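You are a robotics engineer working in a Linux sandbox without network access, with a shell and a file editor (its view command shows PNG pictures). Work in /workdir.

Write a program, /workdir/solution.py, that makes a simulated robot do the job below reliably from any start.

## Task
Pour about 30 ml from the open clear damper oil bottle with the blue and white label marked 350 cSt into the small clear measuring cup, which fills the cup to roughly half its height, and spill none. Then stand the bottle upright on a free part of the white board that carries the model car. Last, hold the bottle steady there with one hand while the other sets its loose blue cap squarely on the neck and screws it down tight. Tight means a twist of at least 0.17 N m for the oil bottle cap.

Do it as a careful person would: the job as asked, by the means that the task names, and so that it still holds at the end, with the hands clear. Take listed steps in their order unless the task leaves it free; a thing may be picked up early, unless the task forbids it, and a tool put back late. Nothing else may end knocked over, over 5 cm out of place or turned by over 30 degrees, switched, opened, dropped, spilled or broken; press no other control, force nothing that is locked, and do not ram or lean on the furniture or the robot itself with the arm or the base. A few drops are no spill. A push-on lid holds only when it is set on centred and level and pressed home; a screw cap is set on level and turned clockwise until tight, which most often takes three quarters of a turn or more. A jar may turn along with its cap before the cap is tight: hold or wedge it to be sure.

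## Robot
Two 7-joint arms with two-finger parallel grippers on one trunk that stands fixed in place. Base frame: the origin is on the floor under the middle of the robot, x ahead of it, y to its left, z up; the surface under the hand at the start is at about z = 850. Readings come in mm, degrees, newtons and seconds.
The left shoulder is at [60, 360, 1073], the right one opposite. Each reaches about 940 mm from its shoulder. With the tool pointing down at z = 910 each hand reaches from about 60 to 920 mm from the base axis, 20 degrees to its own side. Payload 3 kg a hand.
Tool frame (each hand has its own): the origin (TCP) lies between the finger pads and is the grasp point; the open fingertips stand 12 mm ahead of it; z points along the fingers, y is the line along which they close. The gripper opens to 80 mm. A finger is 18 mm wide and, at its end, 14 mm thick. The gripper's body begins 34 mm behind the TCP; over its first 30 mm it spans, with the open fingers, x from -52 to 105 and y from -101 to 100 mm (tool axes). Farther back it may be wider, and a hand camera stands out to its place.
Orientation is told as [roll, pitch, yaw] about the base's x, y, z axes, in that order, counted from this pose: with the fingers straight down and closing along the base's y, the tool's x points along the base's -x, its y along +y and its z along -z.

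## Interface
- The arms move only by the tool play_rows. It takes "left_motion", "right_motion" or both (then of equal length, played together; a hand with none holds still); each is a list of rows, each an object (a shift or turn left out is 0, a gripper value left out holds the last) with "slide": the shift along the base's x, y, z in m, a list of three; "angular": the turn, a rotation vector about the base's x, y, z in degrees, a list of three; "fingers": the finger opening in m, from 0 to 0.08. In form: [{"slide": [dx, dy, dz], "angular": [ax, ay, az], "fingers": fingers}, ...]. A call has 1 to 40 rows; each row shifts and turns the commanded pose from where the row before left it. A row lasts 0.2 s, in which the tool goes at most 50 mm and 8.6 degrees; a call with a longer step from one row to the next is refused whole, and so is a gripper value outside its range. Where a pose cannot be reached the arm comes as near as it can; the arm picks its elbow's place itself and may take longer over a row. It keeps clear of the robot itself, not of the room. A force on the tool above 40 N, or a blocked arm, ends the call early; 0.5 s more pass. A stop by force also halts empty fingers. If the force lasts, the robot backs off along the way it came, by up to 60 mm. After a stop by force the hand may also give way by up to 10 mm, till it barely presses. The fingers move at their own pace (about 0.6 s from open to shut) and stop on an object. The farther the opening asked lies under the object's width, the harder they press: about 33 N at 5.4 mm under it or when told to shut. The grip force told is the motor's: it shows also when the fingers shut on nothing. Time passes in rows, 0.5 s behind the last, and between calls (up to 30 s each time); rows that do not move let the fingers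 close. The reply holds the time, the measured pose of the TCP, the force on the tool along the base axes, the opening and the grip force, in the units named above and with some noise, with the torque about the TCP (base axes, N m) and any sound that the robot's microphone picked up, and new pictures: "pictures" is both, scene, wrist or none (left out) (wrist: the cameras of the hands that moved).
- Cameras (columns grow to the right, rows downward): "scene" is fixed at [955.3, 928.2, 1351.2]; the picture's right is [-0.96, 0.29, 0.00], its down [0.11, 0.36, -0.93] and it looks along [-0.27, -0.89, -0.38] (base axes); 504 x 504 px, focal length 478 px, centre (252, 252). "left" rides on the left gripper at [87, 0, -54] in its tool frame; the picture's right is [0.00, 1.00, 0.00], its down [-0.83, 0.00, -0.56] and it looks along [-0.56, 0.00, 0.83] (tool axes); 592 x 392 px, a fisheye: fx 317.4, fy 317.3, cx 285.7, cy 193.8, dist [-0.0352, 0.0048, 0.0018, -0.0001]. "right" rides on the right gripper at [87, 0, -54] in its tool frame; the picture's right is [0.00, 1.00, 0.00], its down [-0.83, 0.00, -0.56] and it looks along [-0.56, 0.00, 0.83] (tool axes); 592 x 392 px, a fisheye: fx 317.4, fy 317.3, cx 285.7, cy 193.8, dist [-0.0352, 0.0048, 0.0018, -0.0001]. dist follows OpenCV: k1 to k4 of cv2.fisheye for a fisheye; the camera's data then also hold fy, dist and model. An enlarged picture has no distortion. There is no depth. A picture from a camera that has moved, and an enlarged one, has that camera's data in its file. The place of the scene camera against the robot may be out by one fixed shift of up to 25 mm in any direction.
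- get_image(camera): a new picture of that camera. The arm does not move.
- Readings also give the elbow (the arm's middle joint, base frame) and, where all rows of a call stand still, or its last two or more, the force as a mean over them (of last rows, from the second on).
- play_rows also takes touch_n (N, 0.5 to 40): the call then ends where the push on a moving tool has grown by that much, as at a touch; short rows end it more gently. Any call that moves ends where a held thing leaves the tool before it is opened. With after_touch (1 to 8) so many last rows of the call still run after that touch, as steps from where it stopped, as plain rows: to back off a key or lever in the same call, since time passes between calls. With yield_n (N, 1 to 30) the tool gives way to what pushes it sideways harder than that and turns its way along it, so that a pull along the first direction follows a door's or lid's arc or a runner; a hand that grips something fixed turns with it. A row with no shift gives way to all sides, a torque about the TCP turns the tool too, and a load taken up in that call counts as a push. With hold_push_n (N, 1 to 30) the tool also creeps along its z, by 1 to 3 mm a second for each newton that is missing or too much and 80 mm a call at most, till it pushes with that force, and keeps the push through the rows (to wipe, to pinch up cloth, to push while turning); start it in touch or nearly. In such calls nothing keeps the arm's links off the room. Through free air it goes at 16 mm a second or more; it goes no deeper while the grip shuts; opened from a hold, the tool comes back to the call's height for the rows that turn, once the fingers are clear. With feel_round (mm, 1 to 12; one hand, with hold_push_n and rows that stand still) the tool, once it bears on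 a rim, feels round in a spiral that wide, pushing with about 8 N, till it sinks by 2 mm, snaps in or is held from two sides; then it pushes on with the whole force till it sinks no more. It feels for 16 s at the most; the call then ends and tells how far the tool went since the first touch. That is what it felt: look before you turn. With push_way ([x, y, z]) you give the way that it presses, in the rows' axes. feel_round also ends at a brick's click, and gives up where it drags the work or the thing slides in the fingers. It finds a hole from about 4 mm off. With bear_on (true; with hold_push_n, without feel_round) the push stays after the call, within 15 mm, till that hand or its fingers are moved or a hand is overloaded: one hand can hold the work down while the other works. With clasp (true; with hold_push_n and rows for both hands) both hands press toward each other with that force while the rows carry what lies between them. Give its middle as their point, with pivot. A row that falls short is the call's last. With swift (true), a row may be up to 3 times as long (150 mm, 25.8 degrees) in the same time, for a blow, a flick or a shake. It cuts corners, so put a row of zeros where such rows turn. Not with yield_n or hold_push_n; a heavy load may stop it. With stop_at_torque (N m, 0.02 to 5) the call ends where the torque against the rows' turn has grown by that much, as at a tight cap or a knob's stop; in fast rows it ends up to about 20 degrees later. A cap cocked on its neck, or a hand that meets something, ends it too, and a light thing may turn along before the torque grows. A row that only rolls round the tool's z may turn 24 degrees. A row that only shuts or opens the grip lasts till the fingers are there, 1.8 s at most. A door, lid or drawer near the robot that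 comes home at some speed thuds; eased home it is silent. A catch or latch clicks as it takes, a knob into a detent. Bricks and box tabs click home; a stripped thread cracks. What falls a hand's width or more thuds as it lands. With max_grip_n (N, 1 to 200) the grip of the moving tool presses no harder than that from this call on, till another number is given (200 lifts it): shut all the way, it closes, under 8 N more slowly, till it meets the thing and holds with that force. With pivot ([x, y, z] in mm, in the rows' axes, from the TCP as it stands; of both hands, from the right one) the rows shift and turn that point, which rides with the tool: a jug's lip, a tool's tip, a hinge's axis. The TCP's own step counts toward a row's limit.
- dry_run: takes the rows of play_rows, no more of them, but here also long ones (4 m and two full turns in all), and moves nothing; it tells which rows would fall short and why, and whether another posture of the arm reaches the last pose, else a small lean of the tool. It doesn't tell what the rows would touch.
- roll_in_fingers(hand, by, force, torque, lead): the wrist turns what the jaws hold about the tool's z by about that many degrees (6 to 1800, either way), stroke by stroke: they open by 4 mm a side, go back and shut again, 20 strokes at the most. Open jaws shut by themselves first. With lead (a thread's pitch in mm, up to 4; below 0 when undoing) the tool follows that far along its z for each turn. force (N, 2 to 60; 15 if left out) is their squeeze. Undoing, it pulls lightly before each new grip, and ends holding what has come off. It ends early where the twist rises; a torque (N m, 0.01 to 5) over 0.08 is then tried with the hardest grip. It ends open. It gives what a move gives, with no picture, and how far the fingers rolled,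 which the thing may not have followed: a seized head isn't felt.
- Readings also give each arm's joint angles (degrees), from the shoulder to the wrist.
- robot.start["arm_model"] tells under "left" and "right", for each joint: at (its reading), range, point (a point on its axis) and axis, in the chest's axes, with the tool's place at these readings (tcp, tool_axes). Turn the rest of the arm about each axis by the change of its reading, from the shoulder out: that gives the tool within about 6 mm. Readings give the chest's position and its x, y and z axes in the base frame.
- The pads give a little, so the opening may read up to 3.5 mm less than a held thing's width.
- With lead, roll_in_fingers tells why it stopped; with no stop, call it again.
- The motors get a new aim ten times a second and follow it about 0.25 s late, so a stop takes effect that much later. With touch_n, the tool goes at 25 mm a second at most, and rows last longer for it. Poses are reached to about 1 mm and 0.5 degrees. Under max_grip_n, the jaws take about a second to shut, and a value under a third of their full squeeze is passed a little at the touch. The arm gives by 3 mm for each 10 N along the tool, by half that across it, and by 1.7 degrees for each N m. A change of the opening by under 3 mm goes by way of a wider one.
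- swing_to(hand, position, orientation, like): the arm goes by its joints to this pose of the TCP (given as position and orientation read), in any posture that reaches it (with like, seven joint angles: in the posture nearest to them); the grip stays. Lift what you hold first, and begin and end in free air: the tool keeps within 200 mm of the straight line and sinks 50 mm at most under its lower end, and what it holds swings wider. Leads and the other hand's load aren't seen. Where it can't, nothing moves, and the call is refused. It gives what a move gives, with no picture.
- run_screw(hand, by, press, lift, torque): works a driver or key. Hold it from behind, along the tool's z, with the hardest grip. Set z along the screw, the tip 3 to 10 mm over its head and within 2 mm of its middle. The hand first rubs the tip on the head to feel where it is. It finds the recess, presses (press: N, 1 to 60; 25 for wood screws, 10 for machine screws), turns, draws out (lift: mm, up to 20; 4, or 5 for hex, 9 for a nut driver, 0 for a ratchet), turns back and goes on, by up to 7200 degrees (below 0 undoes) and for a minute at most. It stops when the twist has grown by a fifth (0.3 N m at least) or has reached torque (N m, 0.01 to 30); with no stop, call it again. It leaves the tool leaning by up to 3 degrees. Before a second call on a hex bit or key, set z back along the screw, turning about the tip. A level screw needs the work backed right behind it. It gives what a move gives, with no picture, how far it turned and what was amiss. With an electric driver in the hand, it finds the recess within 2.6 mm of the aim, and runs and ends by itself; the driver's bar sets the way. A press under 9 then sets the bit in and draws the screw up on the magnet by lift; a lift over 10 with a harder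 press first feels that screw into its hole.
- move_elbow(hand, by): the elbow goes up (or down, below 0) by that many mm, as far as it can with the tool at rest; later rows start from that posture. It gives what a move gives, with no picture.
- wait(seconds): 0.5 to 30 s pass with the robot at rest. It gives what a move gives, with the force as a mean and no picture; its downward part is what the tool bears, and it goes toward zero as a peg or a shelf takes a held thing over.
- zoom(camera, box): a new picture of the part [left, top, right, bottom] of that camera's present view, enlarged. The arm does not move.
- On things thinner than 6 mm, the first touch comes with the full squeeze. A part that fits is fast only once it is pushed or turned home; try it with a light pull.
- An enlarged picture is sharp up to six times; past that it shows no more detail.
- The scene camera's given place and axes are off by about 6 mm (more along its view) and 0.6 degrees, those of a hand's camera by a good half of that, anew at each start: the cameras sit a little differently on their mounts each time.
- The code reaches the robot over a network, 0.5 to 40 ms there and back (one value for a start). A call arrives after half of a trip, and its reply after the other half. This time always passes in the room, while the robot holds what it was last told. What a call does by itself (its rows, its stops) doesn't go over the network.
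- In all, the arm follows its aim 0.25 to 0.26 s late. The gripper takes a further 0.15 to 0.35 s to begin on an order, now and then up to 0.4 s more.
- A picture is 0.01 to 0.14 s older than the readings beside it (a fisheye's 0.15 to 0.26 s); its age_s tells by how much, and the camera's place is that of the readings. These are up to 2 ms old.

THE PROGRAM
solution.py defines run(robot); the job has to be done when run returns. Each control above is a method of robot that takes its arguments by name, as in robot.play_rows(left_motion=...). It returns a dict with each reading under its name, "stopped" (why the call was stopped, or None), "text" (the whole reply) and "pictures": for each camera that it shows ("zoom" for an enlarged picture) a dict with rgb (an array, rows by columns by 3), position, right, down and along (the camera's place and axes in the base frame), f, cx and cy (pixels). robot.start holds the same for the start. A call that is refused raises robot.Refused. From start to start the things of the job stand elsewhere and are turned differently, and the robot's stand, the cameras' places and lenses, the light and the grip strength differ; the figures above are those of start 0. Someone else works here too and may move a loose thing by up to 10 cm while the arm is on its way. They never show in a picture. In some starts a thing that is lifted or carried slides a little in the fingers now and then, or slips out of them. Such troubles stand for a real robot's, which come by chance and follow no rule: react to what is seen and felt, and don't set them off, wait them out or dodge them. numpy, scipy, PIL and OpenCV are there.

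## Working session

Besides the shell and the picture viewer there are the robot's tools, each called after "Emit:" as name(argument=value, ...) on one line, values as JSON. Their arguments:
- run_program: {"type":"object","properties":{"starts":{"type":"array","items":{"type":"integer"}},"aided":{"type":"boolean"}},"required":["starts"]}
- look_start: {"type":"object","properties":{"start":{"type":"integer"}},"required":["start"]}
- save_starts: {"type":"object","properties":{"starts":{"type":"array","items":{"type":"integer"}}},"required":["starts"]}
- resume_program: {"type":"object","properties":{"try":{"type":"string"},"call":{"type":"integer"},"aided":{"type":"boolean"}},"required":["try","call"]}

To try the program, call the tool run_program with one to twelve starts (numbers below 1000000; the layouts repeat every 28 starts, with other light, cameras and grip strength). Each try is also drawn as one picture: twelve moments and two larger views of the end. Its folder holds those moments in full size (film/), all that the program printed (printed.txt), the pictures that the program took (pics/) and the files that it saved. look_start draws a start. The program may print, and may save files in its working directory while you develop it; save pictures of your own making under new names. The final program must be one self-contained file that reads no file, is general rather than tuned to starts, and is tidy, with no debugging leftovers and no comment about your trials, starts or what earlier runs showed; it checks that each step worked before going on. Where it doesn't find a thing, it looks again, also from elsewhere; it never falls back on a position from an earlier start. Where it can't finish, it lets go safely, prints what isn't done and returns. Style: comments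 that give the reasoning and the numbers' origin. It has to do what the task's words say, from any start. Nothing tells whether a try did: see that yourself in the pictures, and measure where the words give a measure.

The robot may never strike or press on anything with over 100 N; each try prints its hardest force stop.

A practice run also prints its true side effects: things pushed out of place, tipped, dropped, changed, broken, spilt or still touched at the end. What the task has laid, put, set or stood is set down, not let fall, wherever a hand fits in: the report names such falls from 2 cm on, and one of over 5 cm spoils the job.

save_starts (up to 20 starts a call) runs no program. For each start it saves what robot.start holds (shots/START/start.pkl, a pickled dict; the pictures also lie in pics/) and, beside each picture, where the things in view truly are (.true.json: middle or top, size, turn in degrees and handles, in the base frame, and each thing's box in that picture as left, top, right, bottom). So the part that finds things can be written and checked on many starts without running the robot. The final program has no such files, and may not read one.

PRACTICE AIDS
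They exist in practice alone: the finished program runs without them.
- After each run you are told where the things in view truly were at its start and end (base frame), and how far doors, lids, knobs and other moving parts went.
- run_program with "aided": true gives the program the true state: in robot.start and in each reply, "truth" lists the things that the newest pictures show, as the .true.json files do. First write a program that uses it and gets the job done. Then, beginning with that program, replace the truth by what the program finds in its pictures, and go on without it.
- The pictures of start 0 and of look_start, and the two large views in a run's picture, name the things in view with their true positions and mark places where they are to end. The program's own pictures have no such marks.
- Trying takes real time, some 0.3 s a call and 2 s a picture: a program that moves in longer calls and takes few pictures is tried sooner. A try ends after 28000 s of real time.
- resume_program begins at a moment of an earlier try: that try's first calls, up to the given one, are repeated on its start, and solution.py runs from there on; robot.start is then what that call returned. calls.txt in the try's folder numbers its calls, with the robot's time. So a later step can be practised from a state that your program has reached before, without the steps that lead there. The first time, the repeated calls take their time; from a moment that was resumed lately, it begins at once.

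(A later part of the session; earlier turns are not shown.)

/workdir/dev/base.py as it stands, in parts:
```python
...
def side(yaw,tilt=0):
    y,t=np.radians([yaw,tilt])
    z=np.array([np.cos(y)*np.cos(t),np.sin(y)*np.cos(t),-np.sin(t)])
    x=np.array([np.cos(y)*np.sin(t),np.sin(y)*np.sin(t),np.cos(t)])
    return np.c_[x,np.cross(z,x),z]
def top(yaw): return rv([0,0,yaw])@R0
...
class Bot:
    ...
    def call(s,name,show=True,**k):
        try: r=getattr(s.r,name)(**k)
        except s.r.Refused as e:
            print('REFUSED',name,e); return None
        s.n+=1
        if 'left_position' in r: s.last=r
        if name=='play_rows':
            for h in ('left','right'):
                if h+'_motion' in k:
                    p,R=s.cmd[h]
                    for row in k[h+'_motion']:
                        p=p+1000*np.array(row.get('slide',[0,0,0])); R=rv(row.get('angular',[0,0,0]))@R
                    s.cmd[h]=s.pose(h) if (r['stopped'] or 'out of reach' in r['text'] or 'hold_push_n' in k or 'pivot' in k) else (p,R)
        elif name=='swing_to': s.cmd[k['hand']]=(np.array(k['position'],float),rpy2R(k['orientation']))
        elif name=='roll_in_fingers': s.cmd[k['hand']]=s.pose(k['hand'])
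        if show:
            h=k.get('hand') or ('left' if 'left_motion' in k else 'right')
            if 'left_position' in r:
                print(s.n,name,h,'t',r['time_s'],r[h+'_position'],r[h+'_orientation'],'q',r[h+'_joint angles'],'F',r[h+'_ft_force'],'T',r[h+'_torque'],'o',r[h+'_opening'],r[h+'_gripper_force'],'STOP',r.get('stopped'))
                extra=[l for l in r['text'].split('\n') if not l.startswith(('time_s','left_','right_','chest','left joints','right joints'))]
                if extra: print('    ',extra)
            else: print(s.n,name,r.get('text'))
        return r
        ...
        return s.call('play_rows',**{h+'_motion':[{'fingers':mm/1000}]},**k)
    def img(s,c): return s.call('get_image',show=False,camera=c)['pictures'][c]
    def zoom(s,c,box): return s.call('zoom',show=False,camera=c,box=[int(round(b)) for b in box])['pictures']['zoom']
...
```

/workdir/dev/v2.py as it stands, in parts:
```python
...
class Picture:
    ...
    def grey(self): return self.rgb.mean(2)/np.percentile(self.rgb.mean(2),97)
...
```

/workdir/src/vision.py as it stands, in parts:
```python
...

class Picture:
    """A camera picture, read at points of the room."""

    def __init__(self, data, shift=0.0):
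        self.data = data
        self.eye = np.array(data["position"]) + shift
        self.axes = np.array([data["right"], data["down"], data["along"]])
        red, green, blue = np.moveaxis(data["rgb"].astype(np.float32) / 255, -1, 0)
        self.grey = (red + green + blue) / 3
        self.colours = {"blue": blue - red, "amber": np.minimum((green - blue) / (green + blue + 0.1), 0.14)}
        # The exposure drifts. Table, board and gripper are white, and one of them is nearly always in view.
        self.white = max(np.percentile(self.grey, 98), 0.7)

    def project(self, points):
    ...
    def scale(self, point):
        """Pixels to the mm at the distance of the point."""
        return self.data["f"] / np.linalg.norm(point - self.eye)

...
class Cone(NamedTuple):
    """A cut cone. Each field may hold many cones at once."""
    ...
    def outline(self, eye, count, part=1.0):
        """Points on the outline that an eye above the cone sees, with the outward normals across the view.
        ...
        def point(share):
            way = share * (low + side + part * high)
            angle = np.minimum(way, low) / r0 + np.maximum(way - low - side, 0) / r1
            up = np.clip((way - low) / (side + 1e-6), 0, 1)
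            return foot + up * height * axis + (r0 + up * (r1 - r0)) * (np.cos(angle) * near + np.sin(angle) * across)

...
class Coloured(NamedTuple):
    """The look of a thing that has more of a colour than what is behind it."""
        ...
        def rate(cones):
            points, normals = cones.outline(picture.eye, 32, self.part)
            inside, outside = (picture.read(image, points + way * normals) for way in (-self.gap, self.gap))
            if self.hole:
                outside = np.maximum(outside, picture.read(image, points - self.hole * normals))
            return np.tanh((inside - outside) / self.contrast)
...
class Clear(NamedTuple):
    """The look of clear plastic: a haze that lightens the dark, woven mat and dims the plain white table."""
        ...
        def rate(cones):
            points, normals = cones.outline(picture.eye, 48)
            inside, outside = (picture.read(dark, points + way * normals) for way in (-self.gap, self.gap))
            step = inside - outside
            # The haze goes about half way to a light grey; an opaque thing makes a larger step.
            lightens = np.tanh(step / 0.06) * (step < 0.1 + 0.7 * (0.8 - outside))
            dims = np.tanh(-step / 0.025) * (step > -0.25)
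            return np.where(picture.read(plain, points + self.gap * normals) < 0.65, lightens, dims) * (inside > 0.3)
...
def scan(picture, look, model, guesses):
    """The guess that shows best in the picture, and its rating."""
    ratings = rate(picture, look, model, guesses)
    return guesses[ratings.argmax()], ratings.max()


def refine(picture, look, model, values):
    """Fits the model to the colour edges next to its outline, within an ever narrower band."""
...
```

View /workdir/view/a.png

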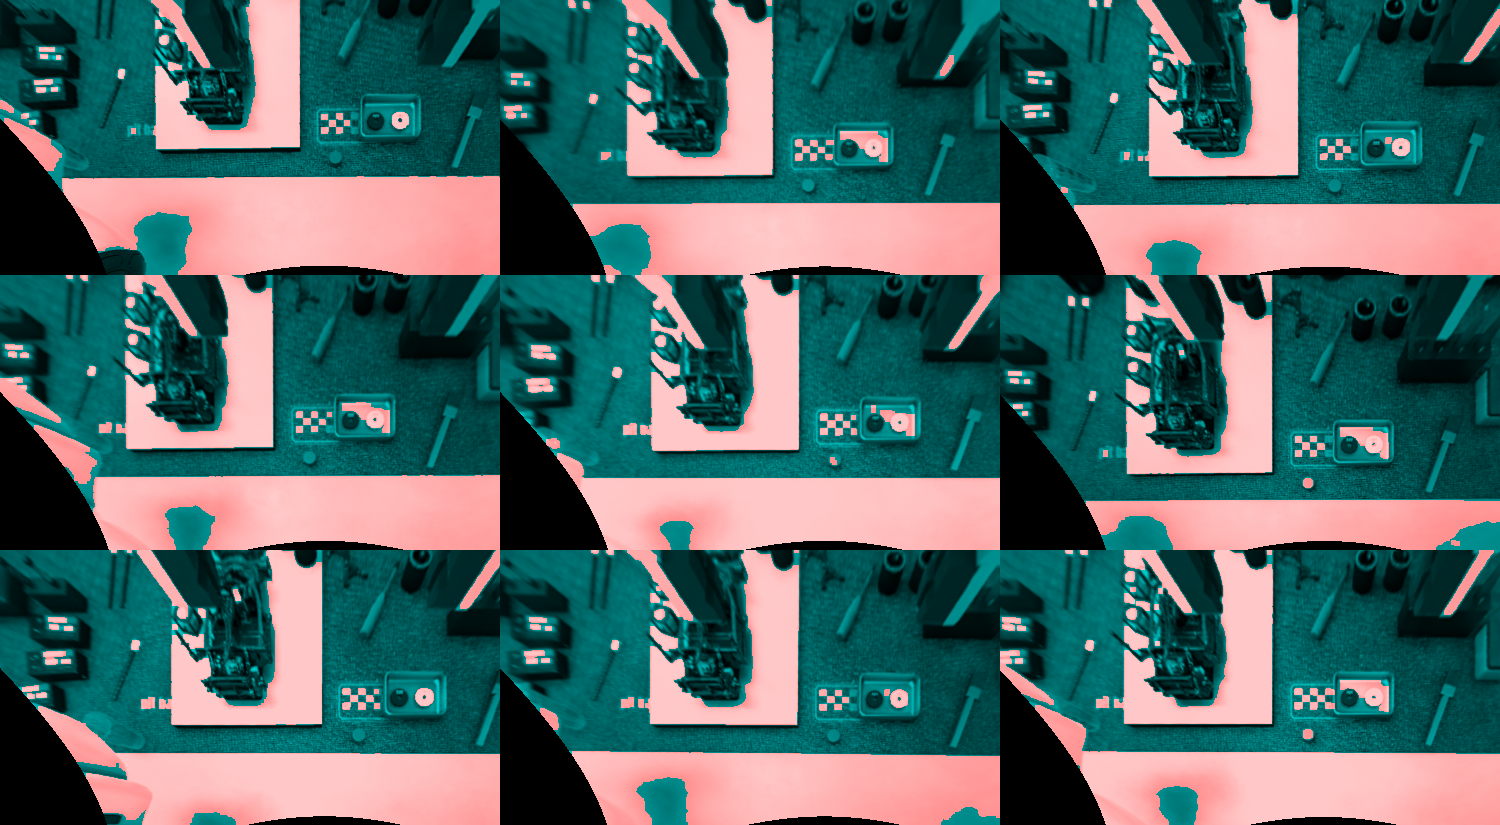

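```bash
cd /workdir; cat > src/head.py <<'EOF'
"""Pour 30 ml of damper oil into the measuring cup, stand the bottle on the set-up board and cap it.

The left hand holds the bottle from the side throughout; the right hand works the cap from above.
Everything is found with the hand cameras by matching outlines: the bottle by the blue ring under
its neck, the cap by its colour, the cup by its haze and the amount by the size of the oil's surface.
Lengths are in mm and angles in degrees, in the base frame unless they are said to be in tool axes.
"""
from typing import NamedTuple

import cv2
import numpy as np
from scipy.ndimage import gaussian_filter1d
from scipy.optimize import least_squares
from scipy.spatial.transform import Rotation

X, Y, UP = np.eye(3)
FLAT = X + Y  # as a factor, it drops the height

# The table's height is given. The other sizes are those of the things, as measured in close pictures.
TABLE_Z = 850.0
MAT_Z = TABLE_Z + 3
BOARD_Z = MAT_Z + 14
BOARD_WIDTH = 295.0
BOTTLE_WIDTH, BOTTLE_HEIGHT = 37.0, 110.0
RING_LEVEL = 93.8  # the blue ring, above the bottle's foot
NECK_LENGTH, NECK_RADIUS = BOTTLE_HEIGHT - RING_LEVEL, 10.0
CAP_WIDTH, CAP_HEIGHT = 26.0, 16.0
CUP_HEIGHT, CUP_FLOOR, CUP_WALL = 58.0, 1.5, 0.8
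CUP_RADII = (16.4, 24.0)  # outside, at the foot and at the rim

WANTED_ML = 30.0
WANTED_TWIST = 0.17  # N m


class Trouble(Exception):
    """A step can't be finished; the message says why."""


# ---------------------------------------------------------------------------------------- geometry

def unit(v):
    return v / (np.linalg.norm(v, axis=-1, keepdims=True) + 1e-9)


def dot(a, b):
    return np.sum(a * b, axis=-1, keepdims=True)


def apart(a, b):
    """Distance over the ground."""
    return np.linalg.norm((a - b)[..., :2], axis=-1)


def at_height(point, z):
    return point * FLAT + z * UP


def around(middle, reach, step):
    return middle + step * np.arange(-int(reach / step), int(reach / step) + 1)


def grid(*values):
    """Every combination of the given values, one to a row."""
    return np.stack(np.meshgrid(*values, indexing="ij"), -1).reshape(-1, len(values)).astype(float)


def turn(rotation_vector):
    return Rotation.from_rotvec(rotation_vector, degrees=True).as_matrix()


def turn_between(start, end):
    return Rotation.from_matrix(end @ start.T).as_rotvec(degrees=True)


def from_above(yaw):
    """Tool axes with the fingers down; the camera looks ahead along the yaw."""
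    return turn(yaw * UP) @ np.diag([-1.0, 1.0, -1.0])


def from_side(yaw, tilt=0.0):
    """Tool axes with the fingers along the yaw and the camera on top, tipped forward by the tilt."""
    return from_above(yaw) @ turn((90 - tilt) * -Y)


class Pose(NamedTuple):
    position: np.ndarray
    axes: np.ndarray  # the tool's x, y and z, as columns

    def place(self, point):
        """Where a point given in tool axes is."""
        return self.position + point @ self.axes.T


EOF
python - <<'EOF'
s=open('/workdir/src/vision.py').read()
i=s.index('class Picture:')
body=s[i:]
open('/workdir/src/sight.py','w').write('# ------------------------------------------------------------------------------------------ seeing\n\n'+body+'''

class Thing(NamedTuple):
    """A loose thing, as it is searched for."""
    name: str
    shape: tuple  # height and radii of its cone
    rest_z: float  # where the foot of that cone usually is
    z_reach: float  # how far a close look searches up and down
    far_look: NamedTuple
    close_look: NamedTuple
    hint: float  # the rating that is worth a close look
    sure: float  # the rating that a close look must give

    def upright(self, foot):
        return Cone(foot, UP, *self.shape)

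    def candidates(self, picture, near, reach):
        """The three likeliest places within reach of a point."""
        step = self.far_look.gap * 1.3
        places = grid(around(near[0], reach, step), around(near[1], reach, step), [near[2]])
        ratings = rate(picture, self.far_look, self.upright, places)
        for _ in range(3):
            best = places[ratings.argmax()]
            if ratings.max() > self.hint:
                yield best
            ratings[apart(places, best) < 25] = -1

    def measure(self, picture, near, reach=10):
        """Its foot, if the enlarged picture shows it within reach of a point."""
        look = self.close_look
        places = grid(around(near[0], reach, 1), around(near[1], reach, 1), around(near[2], self.z_reach, 2))
        foot, _ = scan(picture, look, self.upright, places)
        if isinstance(look, Coloured):
            foot = refine(picture, look, self.upright, foot)
        return foot if rate(picture, look, self.upright, foot[None])[0] > self.sure else None

    def measure_held(self, picture, pose, axis, feet):
        """Its foot and its lean about the tool's y, in tool axes, if it is in the fingers of the hand at the pose.

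        Flat pads let a thing slide and swivel between them, but not lean any other way.
        """
        def model(values):
            lean = np.radians(values[..., 3:])
            leaning = np.cos(lean) * axis + np.sin(lean) * np.cross(Y, axis)
            return Cone(pose.place(values[..., :3]), leaning @ pose.axes.T, *self.shape)

        values, _ = scan(picture, self.close_look, model, grid(*feet, [-8, 0, 8]))
        values = refine(picture, self.close_look, model, values)
        found = rate(picture, self.close_look, model, values[None])[0] > self.sure
        return Hold(values[:3], values[3]) if found else None


class Hold(NamedTuple):
    foot: np.ndarray
    lean: float


# The ring is 2.5 mm wide and 1.3 mm high. The cap's ribs and round edge take a little off its outline.
RING = Thing("bottle", (1.3, 12.8, 12.8), TABLE_Z + RING_LEVEL, 8,
             Coloured("blue", 0.15, 1.2, hole=5), Coloured("blue", 0.15, 1.2, hole=5), hint=0.15, sure=0.5)
CAP = Thing("cap", (15.6, 12.8, 12.8), MAT_Z, 10,
            Coloured("blue", 0.25, 2.0), Coloured("blue", 0.12, 1.3), hint=0.45, sure=0.7)
CUP = Thing("measuring cup", (CUP_HEIGHT, *CUP_RADII), MAT_Z, 0, Clear(2.3), Clear(1.1), hint=0.5, sure=0.55)
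OIL = Coloured("amber", 0.05, 1.2)


def inner_radius(level):
    return np.interp(level, [0, CUP_HEIGHT], CUP_RADII) - CUP_WALL


def oil_in_cup(picture, cup):
    """The ml in the cup, seen from above: the higher the surface, the wider it is and the nearer. None if none shows."""
    def oil(values):
        level = values[..., 2]
        return Cone(at_height(values, MAT_Z + CUP_FLOOR), UP, level - CUP_FLOOR,
                    inner_radius(CUP_FLOOR), inner_radius(level))

    values, rating = scan(picture, OIL, oil, grid(around(cup[0], 5, 1), around(cup[1], 5, 1), np.arange(3, 56)))
    if rating < 0.65:
        return None
    if values[2] > 8:
        values = refine(picture, OIL, oil, values)
    _, _, depth, low, high = oil(values)
    return np.pi / 3 * depth * (low ** 2 + low * high + high ** 2) / 1000


def free_spot_on_board(picture):
    """The place on the board nearest to its front right corner with room for the bottle, or None.

    The picture is laid flat at the board's height, 2 mm to the cell. The board is the white patch of
    its width; whatever stands on it is dark. That corner is open to the left hand from the front
    and is nearest to the right hand.
    """
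    xs, ys = np.arange(400, 1000, 2), np.arange(-550, 550, 2)
    places = grid(xs, ys, [BOARD_Z]).reshape(len(xs), len(ys), 3)
    white = (picture.read(picture.grey, places) > 0.72 * picture.white).astype(np.uint8)
    count, patches = cv2.connectedComponents(cv2.morphologyEx(white, cv2.MORPH_OPEN, np.ones((5, 5))))
    for index in range(1, count):
        patch = patches == index
        points = places[patch]
        front = points[points[:, 0] < points[:, 0].min() + 120, :2]
        width = max(cv2.minAreaRect(front.astype(np.float32))[1])
        room = 2 * cv2.distanceTransform(patch.astype(np.uint8), cv2.DIST_L2, 5)
        spots = places[room > BOTTLE_WIDTH / 2 + 12]
        if abs(width - BOARD_WIDTH) < 25 and points[:, 0].min() > xs[0] and len(spots) > 100:
            return spots[np.argmin(spots @ FLAT)]
    return None


''')
EOF
cat > src/hand.py <<'EOF'
# ------------------------------------------------------------------------------------------ moving

class Hand:
    """One arm with its gripper and its camera."""

    def __init__(self, robot, name):
        self.robot, self.name, self.reading = robot, name, robot.start
        self.first_posture = self.read("joint angles").tolist()
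        self.aim = self.pose  # the commanded pose, from which rows count
        self.camera_shift = np.zeros(3)  # the camera's true place against the given one, in tool axes

    def read(self, what):
        return np.array(self.reading[f"{self.name}_{what}"])

    @property
    def pose(self):
        tilted = Rotation.from_euler("xyz", self.read("orientation"), degrees=True).as_matrix()
        return Pose(self.read("position"), tilted @ from_above(0))

    def holds(self, width):
        """Whether the fingers rest on a thing of that width; the pads give by up to 3.5 mm."""
        return width - 4.5 < self.read("opening") < width + 2

    def play(self, steps, fingers=None, **options):
        """Plays steps of (shift, turn); False if something ended them early."""
        for first in range(0, len(steps), 40):
            part = steps[first:first + 40]
            rows = [{"slide": (shift / 1000).tolist(), "angular": spin.tolist()} for shift, spin in part]
            if fingers is not None:
                rows[0]["fingers"] = fingers / 1000
            self.reading = self.robot.play_rows(**{f"{self.name}_motion": rows}, **options)
            for shift, spin in part:
                self.aim = Pose(self.aim.position + shift, turn(spin) @ self.aim.axes)
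            cut_short = bool(self.reading["stopped"]) or "out of reach" in self.reading["text"]
            if cut_short or "hold_push_n" in options:
                self.aim = self.pose
            if cut_short:
                return False
        return True

    def try_move(self, position=None, axes=None, speed=200, turn_speed=40, **options):
        """Goes straight to the pose, starting and stopping softly; False if it didn't get there."""
        shift = np.zeros(3) if position is None else position - self.aim.position
        spin = np.zeros(3) if axes is None else turn_between(self.aim.axes, axes)
        # A row lasts 0.2 s, and the eased motion peaks at 1.5 times its mean speed.
        count = int(7.5 * max(np.linalg.norm(shift) / speed, np.linalg.norm(spin) / turn_speed)) + 2
        time = np.linspace(0, 1, count + 1)
        return self.play([(share * shift, share * spin) for share in np.diff(time ** 2 * (3 - 2 * time))], **options)

    def move(self, *pose, **options):
        if not self.try_move(*pose, **options):
            raise Trouble(f"the {self.name} hand was stopped on its way ({self.reading['stopped'] or 'out of reach'})")

    def move_by(self, shift, **options):
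        self.move(self.aim.position + shift, **options)

    def lower(self, depth, speed, touch_n):
        """Goes down until it touches; False if it touched nothing."""
        count = int(5 * depth / speed) + 1
        return not self.play([(-depth / count * UP, np.zeros(3))] * count, touch_n=touch_n)

    def swing(self, position, axes, posture):
        """Changes the arm's posture on the way to a pose."""
        angles = Rotation.from_matrix(axes @ from_above(0)).as_euler("xyz", degrees=True)
        self.reading = self.robot.swing_to(hand=self.name, position=position.tolist(),
                                           orientation=angles.tolist(), like=[float(a) for a in posture])
        self.aim = Pose(position, axes)
        if self.reading["stopped"]:
            self.aim = self.pose
            raise Trouble(f"the {self.name} arm was stopped in a swing ({self.reading['stopped']})")

    def grip(self, opening):
        self.play([(np.zeros(3), np.zeros(3))], fingers=opening)

    def wait(self, seconds):
        self.reading = self.robot.wait(seconds=seconds)

    def look(self):
        data = self.robot.get_image(camera=self.name)["pictures"][self.name]
        return Picture(data, self.pose.axes @ self.camera_shift)

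    def zoom(self, picture, point, radius):
        """Enlarges the part of the present picture that lies within so many mm of the point."""
        rows, columns = picture.grey.shape
        half = int(np.clip(radius * picture.scale(point), 45, rows / 2))
        u, v = np.clip(picture.project(point), half, [columns - half, rows - half]).astype(int).tolist()
        reply = self.robot.zoom(camera=self.name, box=[u - half, v - half, u + half, v + half])
        return Picture(reply["pictures"]["zoom"], self.pose.axes @ self.camera_shift)

    def find(self, thing, near, reach):
        """The foot of the thing's cone, if it is in view within reach of a point; else None."""
        picture = self.look()
        for place in thing.candidates(picture, near, reach):
            height, _, radius = thing.shape
            foot = thing.measure(self.zoom(picture, place + height / 2 * UP, radius + 22), place)
            if foot is not None:
                return foot
        return None

    def search(self, thing, viewpoints):
        """Looks down from one point after another until the thing shows."""
        for viewpoint in viewpoints:
            self.move(np.array(viewpoint, float), from_above(0))
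            # The camera looks ahead: the middle of what it sees well lies 100 mm beyond the fingers.
            foot = self.find(thing, at_height(self.aim.position + 100 * X, thing.rest_z), 400)
            if foot is not None and foot[0] < 850:
                return foot
        raise Trouble(f"the {thing.name} isn't to be seen standing anywhere")

    def measure_from_above(self, thing, near, height, yaws):
        """The thing's foot from two close looks, which also tell how the camera sits; None if it has been moved.

        The camera is a few mm off its given place. That error turns with the hand while the thing stays,
        so two yaws give its level part, and the thing's known height gives the rest.
        """
        terms, seen = [], []
        for yaw in yaws:
            self.move(at_height(near, height), from_above(yaw), speed=150)
            foot = self.find(thing, at_height(near, thing.rest_z), 25)
            if foot is None:
                return None
            terms.append(np.c_[X, Y, -self.pose.axes])
            seen.append(foot - thing.rest_z * UP)
        x, y, *error = np.linalg.lstsq(np.vstack(terms), np.concatenate(seen), rcond=None)[0]
        if np.linalg.norm(self.camera_shift + error) > 16:
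            return None
        self.camera_shift = self.camera_shift + error
        return np.array([x, y, thing.rest_z])


EOF
cat > src/job.py <<'EOF'
# ----------------------------------------------------------------------------------------- the job

LEFT_SHOULDER = np.array([60.0, 360.0, 1073.0])
# Places of the TCP to search from, the likeliest first; from each, the camera sees some 800 mm across.
BOTTLE_VIEWS = [(360, 60, 1200), (500, 100, 1200), (320, -100, 1150), (320, 300, 1150)]
CUP_VIEWS = [(520, 330, 1130), (430, 230, 1130), (600, 430, 1130), (620, 200, 1130), (400, 450, 1130), (450, 0, 1130)]
RIGHT_VIEWS = [(540, -150, 1130), (450, -80, 1180), (600, -250, 1100), (420, -300, 1130)]
LEFT_REST, RIGHT_REST = np.array([480.0, 300.0, 1060.0]), np.array([450.0, -430.0, 1180.0])

# The gripper's body reaches 52 mm below a level hand. To pour, it grips high enough to clear the table;
# to steady the bottle, as low as the board lets it, which leaves the other hand room to turn.
POUR_GRIP, STEADY_GRIP = 62.0, 54.0
CARRY_Z = 1040.0  # the bottle's foot then passes over the car, 100 mm high
CAP_GRIP = CAP_HEIGHT - 1.5  # above the cap's edge: the fingertips end 2.5 mm short of it
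STROKE = 40.0  # the right hand turns this far to either side of the left; the two would meet at 57 degrees


def bearing(point):
    """The direction from the left shoulder to the point."""
    x, y, _ = point - LEFT_SHOULDER
    return np.degrees(np.arctan2(y, x))


def level_yaw(point):
    """The yaw at which the left hand is level at the point with its joints far from their ends (by the arm's model)."""
    return bearing(point) + np.interp(apart(point, LEFT_SHOULDER), [300, 500, 700, 850], [95, 70, 52, 38])


def room_for_hand(bottle, yaw, cup):
    """The gap between the cup and the left hand as it comes up to the bottle, going by the gripper's given size."""
    _, aside, ahead = (cup - bottle) * FLAT @ from_side(yaw)
    return min(max(ahead + 34, abs(aside) - 101), max(ahead - 12, abs(aside) - 60)) - CUP_RADII[1]


class Job:
    def __init__(self, robot):
        self.left, self.right = Hand(robot, "left"), Hand(robot, "right")
        self.cup = None  # its foot
        self.ring = None  # where the bottle's ring is while the bottle stands
        self.bottle_home = self.cap_home = None  # where each stood, for as long as it is off the ground
        self.bottle_hold = None
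        self.yaw = 0.0  # of the left hand at the standing bottle

    # ---- the bottle

    def see_bottle_in_hand(self):
        """Measures how the bottle sits in the fingers, for it can slide and swivel there. False if it isn't there."""
        feet = np.arange(-10, 46), [-2, 0, 2], around(0, 8, 1)
        hold = RING.measure_held(self.left.look(), self.left.pose, X, feet)
        self.bottle_hold = hold if self.left.read("opening") > 2 * NECK_RADIUS - 4 else None
        return self.bottle_hold is not None

    def bottle_pose(self, point, target, yaw, tilt=0.0):
        """The hand's pose that tips the bottle by the tilt and brings a point of it, told from the ring, to the target."""
        foot, lean = self.bottle_hold
        axes = from_side(yaw, tilt + lean)
        return Pose(target - axes @ (foot + turn(lean * Y) @ point), axes)

    def carry(self, pose, **speeds):
        """Moves the held bottle and makes sure that it has come along."""
        for _ in range(2):
            arrived = self.left.try_move(*pose, **speeds)
            if not self.see_bottle_in_hand() and not self.see_bottle_in_hand():
                raise Trouble("the bottle has left the fingers")
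            if arrived:
                return
        raise Trouble("the left hand can't go on with the bottle")

    def grip_pose(self, level, back=0.0, above=0.0):
        """The left hand's pose for gripping the standing bottle so far above its foot, or short of that."""
        axes = from_side(self.yaw)
        return Pose(self.ring + (level - RING_LEVEL + above) * UP - back * axes[:, 2], axes)

    def see_bottle_stand(self, reach):
        """Measures the bottle anew; False if it doesn't stand within reach of where it was."""
        ring = self.left.find(RING, self.ring, reach)
        if ring is not None:
            self.ring = ring
        return ring is not None

    def reach_for_bottle(self, turns):
        """Brings the open fingers round the bottle; False if it has been moved or something is in the way."""
        yaws = level_yaw(self.ring) + np.array(turns)
        self.yaw = max(yaws, key=lambda yaw: min(room_for_hand(self.ring, yaw, self.cup), 15))
        # Elbow out and wrist bent back: from this posture the hand can tip forward all the way.
        self.left.swing(*self.grip_pose(POUR_GRIP, 100, 160), [bearing(self.ring) + 50, 20, 0, 130, -110, 70, -30])
        for back, above in (100, 40), (45, 25):
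            self.left.move(*self.grip_pose(POUR_GRIP, back, above), speed=120)
            if not self.see_bottle_stand(12):
                return False
        return self.left.try_move(*self.grip_pose(POUR_GRIP), speed=40, touch_n=8)

    def lift_bottle(self):
        """Grips and lifts the bottle. If it slides down in the fingers, it is set down and gripped anew."""
        for _ in range(3):
            self.left.grip(0)
            if not self.left.holds(BOTTLE_WIDTH):
                return False
            self.bottle_home = self.ring - RING_LEVEL * UP
            for z, speed in (self.left.aim.position[2] + 25, 40), (CARRY_Z, 100):
                lifted = self.left.try_move(at_height(self.left.aim.position, z), speed=speed)
                seen = self.see_bottle_in_hand()
                if not (lifted and seen and self.bottle_hold.foot[0] > RING_LEVEL - POUR_GRIP - 8):
                    break
            else:
                return True
            if not self.set_bottle_down(self.bottle_home):
                return False
            self.left.move(*self.grip_pose(POUR_GRIP), speed=40)
        raise Trouble("the bottle keeps slipping")

    def take_bottle(self):
        self.right.move(RIGHT_REST, from_above(0))
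        self.cup = self.left.search(CUP, CUP_VIEWS)
        turns = [0, -15, 15, -30]
        for _ in range(5):
            near = self.left.search(RING, BOTTLE_VIEWS)
            self.ring = self.left.measure_from_above(RING, near, TABLE_Z + 180, (0, -90))
            self.left.move_by(70 * UP)
            if self.ring is None:
                continue
            if self.reach_for_bottle(turns):
                if self.lift_bottle():
                    return
            elif self.left.reading["stopped"]:
                turns = turns[1:] + turns[:1]
            self.left.grip(80)
            self.left.move(at_height(self.left.aim.position, TABLE_Z + 220), speed=100)
            self.left.swing(np.array(BOTTLE_VIEWS[0], float), from_above(0), self.left.first_posture)
        raise Trouble("the bottle couldn't be picked up")

    def set_bottle_down(self, spot):
        """Lowers the bottle on to the spot below it and opens the fingers; False if it doesn't stand there then."""
        left = self.left
        if self.bottle_hold is not None:
            position, axes = self.bottle_pose(-RING_LEVEL * X, spot + 12 * UP, self.yaw)
            left.try_move(at_height(position, min(position[2], left.aim.position[2])), axes, speed=80)
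        if left.read("opening") > 5:
            # Even a bottle that sat higher in the fingers than it was gripped would touch by then.
            depth = left.aim.position[2] - spot[2] - POUR_GRIP + 8
            if not left.lower(depth, speed=10, touch_n=3) and left.read("opening") > 5:
                raise Trouble("nothing bears the bottle where it was to stand")
        self.bottle_home, self.ring = None, spot + RING_LEVEL * UP
        # The fingers open a little at first: the bottle can cling to a pad and follow it.
        left.grip(BOTTLE_WIDTH + 7)
        return self.see_bottle_stand(20)

    def leave_bottle(self):
        """Opens the fingers by steps, centred on the standing bottle each time, and draws the hand back."""
        level = self.left.aim.position[2] - self.ring[2] + RING_LEVEL
        for opening in BOTTLE_WIDTH + 7, BOTTLE_WIDTH + 17:
            self.left.grip(opening)
            if self.see_bottle_stand(20):
                self.left.move(*self.grip_pose(level), speed=20)
        self.left.move(*self.grip_pose(level, 90, 35), speed=60)

    # ---- pouring

    def pour_pose(self, tilt, above, short, aside=0.0):
        """The pose that has the bottle's lip so far above the cup's rim and so far short of its middle."""
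        yaw = bearing(self.cup) + 38  # the wrist is then free from a tilt of 50 to one of 100 degrees
        lip = at_height(self.cup, MAT_Z + CUP_HEIGHT + above) + from_side(yaw) @ [0, aside, -short]
        return self.bottle_pose(np.array([NECK_LENGTH, 0, NECK_RADIUS]), lip, yaw, tilt)

    def upright_pose(self):
        position, _ = self.pour_pose(0, 180, 110)
        return Pose(position, from_side(level_yaw(position)))

    def see_cup_ahead(self):
        """With the bottle half tipped, the camera sees the cup past its mouth. Tells how far the cup has moved."""
        for short, aside in (70, 0), (130, 0), (70, 70), (70, -70), (20, 70), (20, -70):
            self.carry(self.pour_pose(50, 100, short, aside), speed=100, turn_speed=25)
            cup = self.left.find(CUP, self.cup, 120)
            if cup is not None:
                moved, self.cup = apart(cup, self.cup), cup
                return moved
        raise Trouble("the measuring cup is no longer to be seen")

    def look_into_cup(self):
        picture = self.left.look()
        return self.left.zoom(picture, self.cup + 35 * UP, 42)

    def bring_lip_over_cup(self):
        """Ends at a tilt at which the oil doesn't yet run, with the cup seen to be under the lip."""
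        was_over_it = False
        for _ in range(5):
            if self.see_cup_ahead() > 12:
                was_over_it = False
                continue
            self.carry(self.pour_pose(68, 35, 4), speed=60, turn_speed=15)
            self.left.move(*self.pour_pose(74, 20, 4), speed=30, turn_speed=8)
            # The neck hides a third of the rim from here. If the rest is unclear, the view from farther back decides.
            if was_over_it or CUP._replace(sure=0.42).measure(self.look_into_cup(), self.cup, reach=5) is not None:
                return
            was_over_it = True
            self.left.move(*self.pour_pose(60, 60, 10), speed=60, turn_speed=20)
        raise Trouble("the measuring cup doesn't stay in one place")

    def pour(self):
        self.take_bottle()
        self.carry(self.upright_pose(), speed=150, turn_speed=30)
        self.bring_lip_over_cup()
        # Each degree lets out some 3.5 ml, most of it within 4 s, and 1 ml more follows as the bottle comes
        # back. Steps reckoned at 4.5 ml a degree close in on the amount from below.
        tilt, amount = 77.0, 0.0
        while amount < WANTED_ML - 1.8 and tilt < 100:
            tilt += np.clip((WANTED_ML - 1 - amount) / 4.5, 0.3, 3.0)
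            self.left.move(*self.pour_pose(tilt, 18, 4), speed=30, turn_speed=4)
            self.left.wait(3)
            if not self.see_bottle_in_hand() and not self.left.holds(BOTTLE_WIDTH):
                raise Trouble("the bottle has left the fingers")
            amount = oil_in_cup(self.look_into_cup(), self.cup) or amount
        self.stop_pouring()
        if abs(amount + 1 - WANTED_ML) > 6:
            raise Trouble(f"the cup holds about {amount:.0f} ml")
        print(f"Poured about {amount + 1:.0f} ml.")

    def stop_pouring(self):
        """Tips the bottle back over the cup, lets the last drop fall there and only then takes it away."""
        self.left.move(*self.pour_pose(68, 35, 4), speed=60, turn_speed=20)
        self.left.wait(2)
        self.carry(self.pour_pose(40, 100, 20), speed=100, turn_speed=25)
        self.carry(self.upright_pose(), speed=100, turn_speed=25)

    # ---- standing the bottle on the board

    def find_spot(self):
        for viewpoint in RIGHT_VIEWS:
            self.right.move(np.array(viewpoint, float), from_above(0))
            spot = free_spot_on_board(self.right.look())
            if spot is not None:
                return spot
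        raise Trouble("no free part of the board is to be seen")

    def stand_bottle(self):
        self.carry(Pose(LEFT_REST, from_side(level_yaw(LEFT_REST))), speed=150, turn_speed=30)
        spot = self.find_spot()
        # The cap is picked up now: once the bottle stands, the hand that steadies it may be over the cap.
        try:
            self.take_cap()
        except Trouble as trouble:
            print(f"The cap isn't in hand: {trouble}.")
        self.right.move(at_height(self.right.aim.position, BOARD_Z + 190))
        self.right.move(spot + [-10, -230, 190], from_above(15), speed=150)
        # Turned a little to the left, the hand keeps its body in front of the board and its fingers off the car.
        self.yaw = max(15, bearing(spot) + 35)
        self.carry(self.bottle_pose(-RING_LEVEL * X, spot + [-30, 0, 115], self.yaw), speed=150, turn_speed=30)
        self.carry(self.bottle_pose(-RING_LEVEL * X, spot + 25 * UP, self.yaw), speed=80)
        if not self.set_bottle_down(spot) or abs(self.ring[2] - RING_LEVEL - BOARD_Z) > 4:
            raise Trouble("the bottle isn't seen to stand on the board")
        print("The bottle stands on the board.")

    # ---- the cap

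    def see_cap_in_hand(self, picture=None):
        """How the cap sits in the fingers; None if it isn't there."""
        right = self.right
        if not right.holds(CAP_WIDTH):
            return None
        picture = picture or right.zoom(right.look(), right.pose.place(7 * UP), 28)
        return CAP.measure_held(picture, right.pose, -UP, (around(0, 7, 1), [-1, 0, 1], around(CAP_GRIP, 8, 1)))

    def take_cap(self):
        right = self.right
        yaws = [0, 90, 45]
        for _ in range(5):
            near = right.search(CAP, RIGHT_VIEWS)
            cap = right.measure_from_above(CAP, near, MAT_Z + 110, (90, 0))
            if cap is not None:
                right.move(cap + (CAP_GRIP + 30) * UP, from_above(yaws[0]), speed=100, fingers=CAP_WIDTH + 16)
                cap = right.find(CAP, cap, 8)
            if cap is not None:
                right.try_move(at_height(cap, MAT_Z + CAP_GRIP), speed=25, touch_n=5)
                if right.pose.position[2] > MAT_Z + CAP_GRIP + 3:
                    yaws = yaws[1:] + yaws[:1]  # a finger has come down on a neighbour
                elif self.lift_cap(cap):
                    return
            right.move(at_height(right.aim.position, MAT_Z + 150), speed=100)
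            right.grip(80)
        raise Trouble("it couldn't be picked up")

    def lift_cap(self, cap):
        """Grips and lifts the cap; if it sits badly in the fingers, it is put back and the answer is False."""
        right = self.right
        right.grip(0)
        self.cap_home = cap
        for rise in 25, 60:
            hold = right.try_move(right.aim.position + rise * UP, speed=50) and self.see_cap_in_hand()
            if not hold or hold.foot[2] > CAP_GRIP + 5 or abs(hold.lean) > 8:
                self.put_cap_back()
                return False
        return True

    def put_cap_back(self):
        right = self.right
        if right.read("opening") > 5:
            right.move(at_height(self.cap_home, right.aim.position[2]), speed=100)
            right.lower(right.aim.position[2] - TABLE_Z - CAP_GRIP + 3, speed=20, touch_n=3)
        right.grip(CAP_WIDTH + 16)
        self.cap_home = None

    def centre_cap(self):
        """Holds the cap level, 3 mm above the neck, and tells where the hand then is.

        Cap and ring are measured in one picture, so the camera's own error drops out.
        """
        right = self.right
        axes, target = from_above(self.yaw + STROKE), self.ring + (NECK_LENGTH + 3) * UP
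        right.move(target + (CAP_GRIP + 45) * UP, axes, speed=120)
        hold = self.see_cap_in_hand()
        for _ in range(3):
            if hold is None:
                break
            axes = from_above(self.yaw + STROKE) @ turn(-hold.lean * Y)
            right.move(target - axes @ hold.foot, axes, speed=50)
            right.wait(0.5)
            picture = right.zoom(right.look(), self.ring + 15 * UP, 36)
            ring, before, hold = RING.measure(picture, self.ring, 4), hold, self.see_cap_in_hand(picture)
            if ring is not None:
                target = ring + (NECK_LENGTH + 3) * UP
            if hold is not None and abs(hold.lean - before.lean) < 3:
                return target - right.pose.axes @ hold.foot
        raise Trouble("the cap doesn't stay in the fingers")

    def set_cap_on(self):
        """The cap has about 1 mm of play on the neck and sinks 10 mm over it before the thread begins."""
        right = self.right
        for _ in range(3):
            centred = self.centre_cap()
            for _ in range(4):
                if apart(centred, right.pose.position) > 0.4:
                    right.move_by((centred - right.pose.position) * FLAT, speed=10)
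            right.lower(20, speed=7, touch_n=4)
            if centred[2] - right.pose.position[2] < 9:
                right.play([(np.zeros(3), np.zeros(3))] * 10, hold_push_n=5, feel_round=3)
            if centred[2] - right.pose.position[2] > 9:
                self.cap_home = None
                return
            right.move_by(15 * UP, speed=20)
        raise Trouble("the cap doesn't go over the neck")

    def cap_level(self):
        """How high the cap's edge is above the bottle's foot, if the left camera sees it square over the ring."""
        picture = self.left.zoom(self.left.look(), self.ring + 8 * UP, 28)
        # From this low, the cap's top mirrors the light: only its sides and its edge count.
        cap = CAP._replace(close_look=CAP.close_look._replace(part=0.0)).measure(picture, self.ring + 5 * UP, 4)
        return cap[2] - self.ring[2] + RING_LEVEL if cap is not None and apart(cap, self.ring) < 4 else None

    def twist(self):
        """The torque on the cap at rest. One hand feels it as much as the other, the other way round."""
        readings = []
        for _ in range(2):
            self.right.wait(0.5)
            readings.append((self.right.read("torque")[2] - self.right.reading["left_torque"][2]) / 2)
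        return np.mean(readings)

    def screw_cap_down(self):
        """Turns the cap clockwise, stroke by stroke, and tells the twist that it ends with."""
        right = self.right
        axis = right.pose.position * FLAT
        start = from_above(self.yaw + STROKE)
        turned = best = 0.0
        for _ in range(9):
            right.grip(CAP_WIDTH + 10)
            # The edge of a cap that is set on lies 100 mm above the foot; the thread takes it 2 mm lower.
            right.move(axis + (self.ring[2] - RING_LEVEL + 99 + CAP_GRIP) * UP, start, speed=20, turn_speed=40)
            right.grip(0)
            if not right.holds(CAP_WIDTH):
                raise Trouble("the cap isn't on the neck")
            # Freely until the cap begins to bite, with a light push to start the thread; then by small steps.
            right.play([(np.zeros(3), -5 * UP)] * int(STROKE / 2.5), hold_push_n=4, stop_at_torque=0.15)
            while -turn_between(start, right.aim.axes)[2] < 2 * STROKE - 3:
                right.move(axes=turn(-3 * UP) @ right.aim.axes, turn_speed=15)
                best = max(best, self.twist())
                if best > 1.5 * WANTED_TWIST:
                    return best
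            turned += 2 * STROKE
            if turned > 450 and best > 1.15 * WANTED_TWIST:
                return best
        raise Trouble(f"the cap takes no more than {best:.2f} N m")

    def cap_bottle(self):
        if self.cap_home is None:
            raise Trouble("the cap isn't in hand")
        self.left.move(*self.grip_pose(STEADY_GRIP), speed=20)
        self.left.grip(0)
        if not (self.left.holds(BOTTLE_WIDTH) and self.see_bottle_stand(8)):
            raise Trouble("the left hand has no hold on the bottle")
        self.set_cap_on()
        twist = self.screw_cap_down()
        self.right.grip(CAP_WIDTH + 20)
        self.right.move_by(110 * UP, speed=80)
        level = self.cap_level()
        if level is None or level > 101:
            raise Trouble("the cap isn't seen to sit squarely on the neck")
        print(f"The cap is tight at {twist:.2f} N m.")

    # ---- the end

    def let_go(self):
        """Leaves both hands empty and clear, whatever has been done; what is still carried goes back to its place."""
        left, right = self.left, self.right
        if right.aim.position[2] < BOARD_Z + 190:
            if self.cap_home is None:
                right.grip(CAP_WIDTH + 20)
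            right.move(at_height(right.aim.position, BOARD_Z + 190), speed=80)
        if self.bottle_home is not None:
            self.yaw = level_yaw(self.bottle_home)
            left.move(at_height(left.aim.position, CARRY_Z), from_side(level_yaw(left.aim.position)), speed=60)
            left.move(at_height(self.bottle_home, CARRY_Z), from_side(self.yaw), speed=120, turn_speed=30)
            self.see_bottle_in_hand()
            self.set_bottle_down(self.bottle_home)
        if self.ring is not None and np.linalg.norm(left.aim.position - self.ring) < 60:
            self.leave_bottle()
        if self.cap_home is not None:
            left.move_by([-60, 60, 130], speed=100)
            self.put_cap_back()
            right.move_by(150 * UP, speed=100)


def run(robot):
    job = Job(robot)
    steps = [("pouring the oil", job.pour), ("standing the bottle on the board", job.stand_bottle),
             ("capping the bottle", job.cap_bottle)]
    try:
        while steps:
            steps[0][1]()
            steps.pop(0)
    except (Trouble, robot.Refused) as trouble:
        print(f"Stopped: {trouble}. Not done: {', '.join(name for name, _ in steps)}.")
    try:
        job.let_go()
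    except (Trouble, robot.Refused) as trouble:
        print(f"The hands couldn't be cleared: {trouble}.")
EOF
cat > dev/hook.py <<'EOF'


# ===== development hook (not part of the final program) =====
import sys, pickle, warnings, traceback
warnings.simplefilter('ignore')
np.set_printoptions(precision=1, suppress=True, linewidth=220)
_LOG = None; _S = []; _T = {}
_N = {'bottle': 'damper oil bottle', 'cup': 'measuring cup', 'cap': 'oil bottle cap', 'board': 'set-up board'}
def _log(*a): print(*a, file=_LOG)
def _who():
    f = sys._getframe(2); n = []
    while f:
        if isinstance(f.f_locals.get('self'), Job) and not f.f_code.co_name.startswith('<'): n.append(f.f_code.co_name)
        f = f.f_back
    return '<'.join(n[:2])
class _Robot:
    def __init__(s, r): s.r = r; s.start = r.start; s.Refused = r.Refused; s.n = 0; s.truth(r.start)
    def truth(s, r):
        t = r.get('truth') or []
        if isinstance(t, dict): t = t.get('things', t)
        for k, n in _N.items():
            for x in t:
                if x['name'] == n:
                    if k not in _T or np.abs(np.array(x['centre']) - _T[k]['centre']).max() > 1.5 or abs(x.get('tilt', 0) - _T[k].get('tilt', 0)) > 1: _log('     @', k, x['centre'], 'tilt', x.get('tilt'))
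                    _T[k] = x
    def __getattr__(s, name):
        def f(**k):
            s.n += 1; w = _who()
            try: r = getattr(s.r, name)(**k)
            except s.Refused as e: _log(s.n, name, w, 'REFUSED', e); raise
            if 'left_position' in r:
                h = k.get('hand') or ('left' if 'left_motion' in k else 'right' if 'right_motion' in k else 'right' if 'cap' in w or 'twist' in w else 'left')
                ex = [l for l in r['text'].split('\n') if not l.startswith(('time_s', 'left_', 'right_', 'chest', 'left joints', 'right joints', 'stopped in', 'Force stops', 'force stops'))]
                _log(s.n, name[:5], h[0], w, 't', r['time_s'], r[h + '_position'], 'F', r[h + '_ft_force'], 'T', r[h + '_torque'], 'Lz', r['left_torque'][2], 'o', r[h + '_opening'], r[h + '_gripper_force'], ('STOP ' + r['stopped'][:90]) if r.get('stopped') else '', ex or '')
            else: s.truth(r)
            s.who = w
            return r
        return f
def _wrap(owner, name, fn):
    g = globals(); old = getattr(owner, name) if owner else g[name]
    def new(*a, **k):
        r = old(*a, **k); fn(r, *a, **k); return r
    setattr(owner, name, new) if owner else g.__setitem__(name, new)
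def _keep(kind):
    def f(p, hand, *a, **k):
        _S.append(dict(n=hand.robot.n, kind=kind, who=hand.robot.who, h=hand.name, data={**p.data, 'rgb': cv2.imencode('.png', p.data['rgb'])[1]}, pose=tuple(hand.pose), shift=hand.camera_shift, truth=dict(_T)))
    return f
_wrap(Hand, 'look', _keep('pic')); _wrap(Hand, 'zoom', _keep('zoom'))
_last = [0]
_wrap(None, 'rate', lambda r, *a: _last.__setitem__(0, r.max()))
def _meas(r, t, *a, **k):
    key = {'bottle': 'bottle', 'cap': 'cap'}.get(t.name, 'cup'); e = ''
    if r is not None and key in _T: e = r - [*_T[key]['centre'][:2], _T[key]['foot_top_z'][0] + (RING_LEVEL if key == 'bottle' else 0)]
    _log('   = %d' % _S[-1]['n'], key, r, 'rating %.2f' % _last[0], 'err', e)
_wrap(Thing, 'measure', _meas)
_wrap(Thing, 'measure_held', lambda r, t, *a: _log('   = %d held' % _S[-1]['n'], t.name, r and (r.foot, round(float(r.lean), 1)), 'rating %.2f' % _last[0]))
_wrap(None, 'oil_in_cup', lambda r, *a: _log('   = %d oil' % _S[-1]['n'], r, 'rating %.2f' % _last[0]))
_wrap(None, 'free_spot_on_board', lambda r, *a: _log('   = spot', r))
_wrap(Hand, 'measure_from_above', lambda r, h, *a: _log('   = from above', r, 'shift', h.camera_shift))
for _n in ('centre_cap', 'cap_level', 'twist'): _wrap(Job, _n, lambda r, *a, _n=_n: _log('   =', _n, np.round(r, 2).tolist() if r is not None else None))
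_run = run
def run(robot):
    global _LOG
    _LOG = open('log.txt', 'w', buffering=1)
    try: _run(_Robot(robot))
    finally: pickle.dump(_S, open('looks.pkl', 'wb'))
EOF
cat > mk.sh <<'EOF'
#!/bin/bash
# mk.sh [dev files...]: builds solution.py; with no argument, the final program
cd /workdir; cat src/head.py src/sight.py src/hand.py src/job.py > dev/main.py; cp dev/main.py solution.py
for f in "$@"; do cat dev/$f.py >> solution.py; done
python -c "import ast;ast.parse(open('solution.py').read())"
EOF
./mk.sh hook; python - <<'EOF'
import sys; sys.path.insert(0,'/workdir/dev')
from main import *
import base
print(np.abs(from_side(30,20)-base.side(30,20)).max(), np.abs(from_above(30)-base.top(30)).max())
# lean sign: a bottle with lean L, held at hand tilt t+L, must tilt by t
L=5; ax=np.cos(np.radians(L))*X+np.sin(np.radians(L))*np.cross(Y,X); print(from_side(0,0+L)@ax, turn(L*Y)@X-ax)
ax=np.cos(np.radians(L))*-UP+np.sin(np.radians(L))*np.cross(Y,-UP); print(from_above(20)@turn(-L*Y)@ax)
EOF
```

```text
1.8793852415718169 0.0
[-0.2  0.  -1. ] [ 0.  0. -0.]
[-0.  0.  1.]
```

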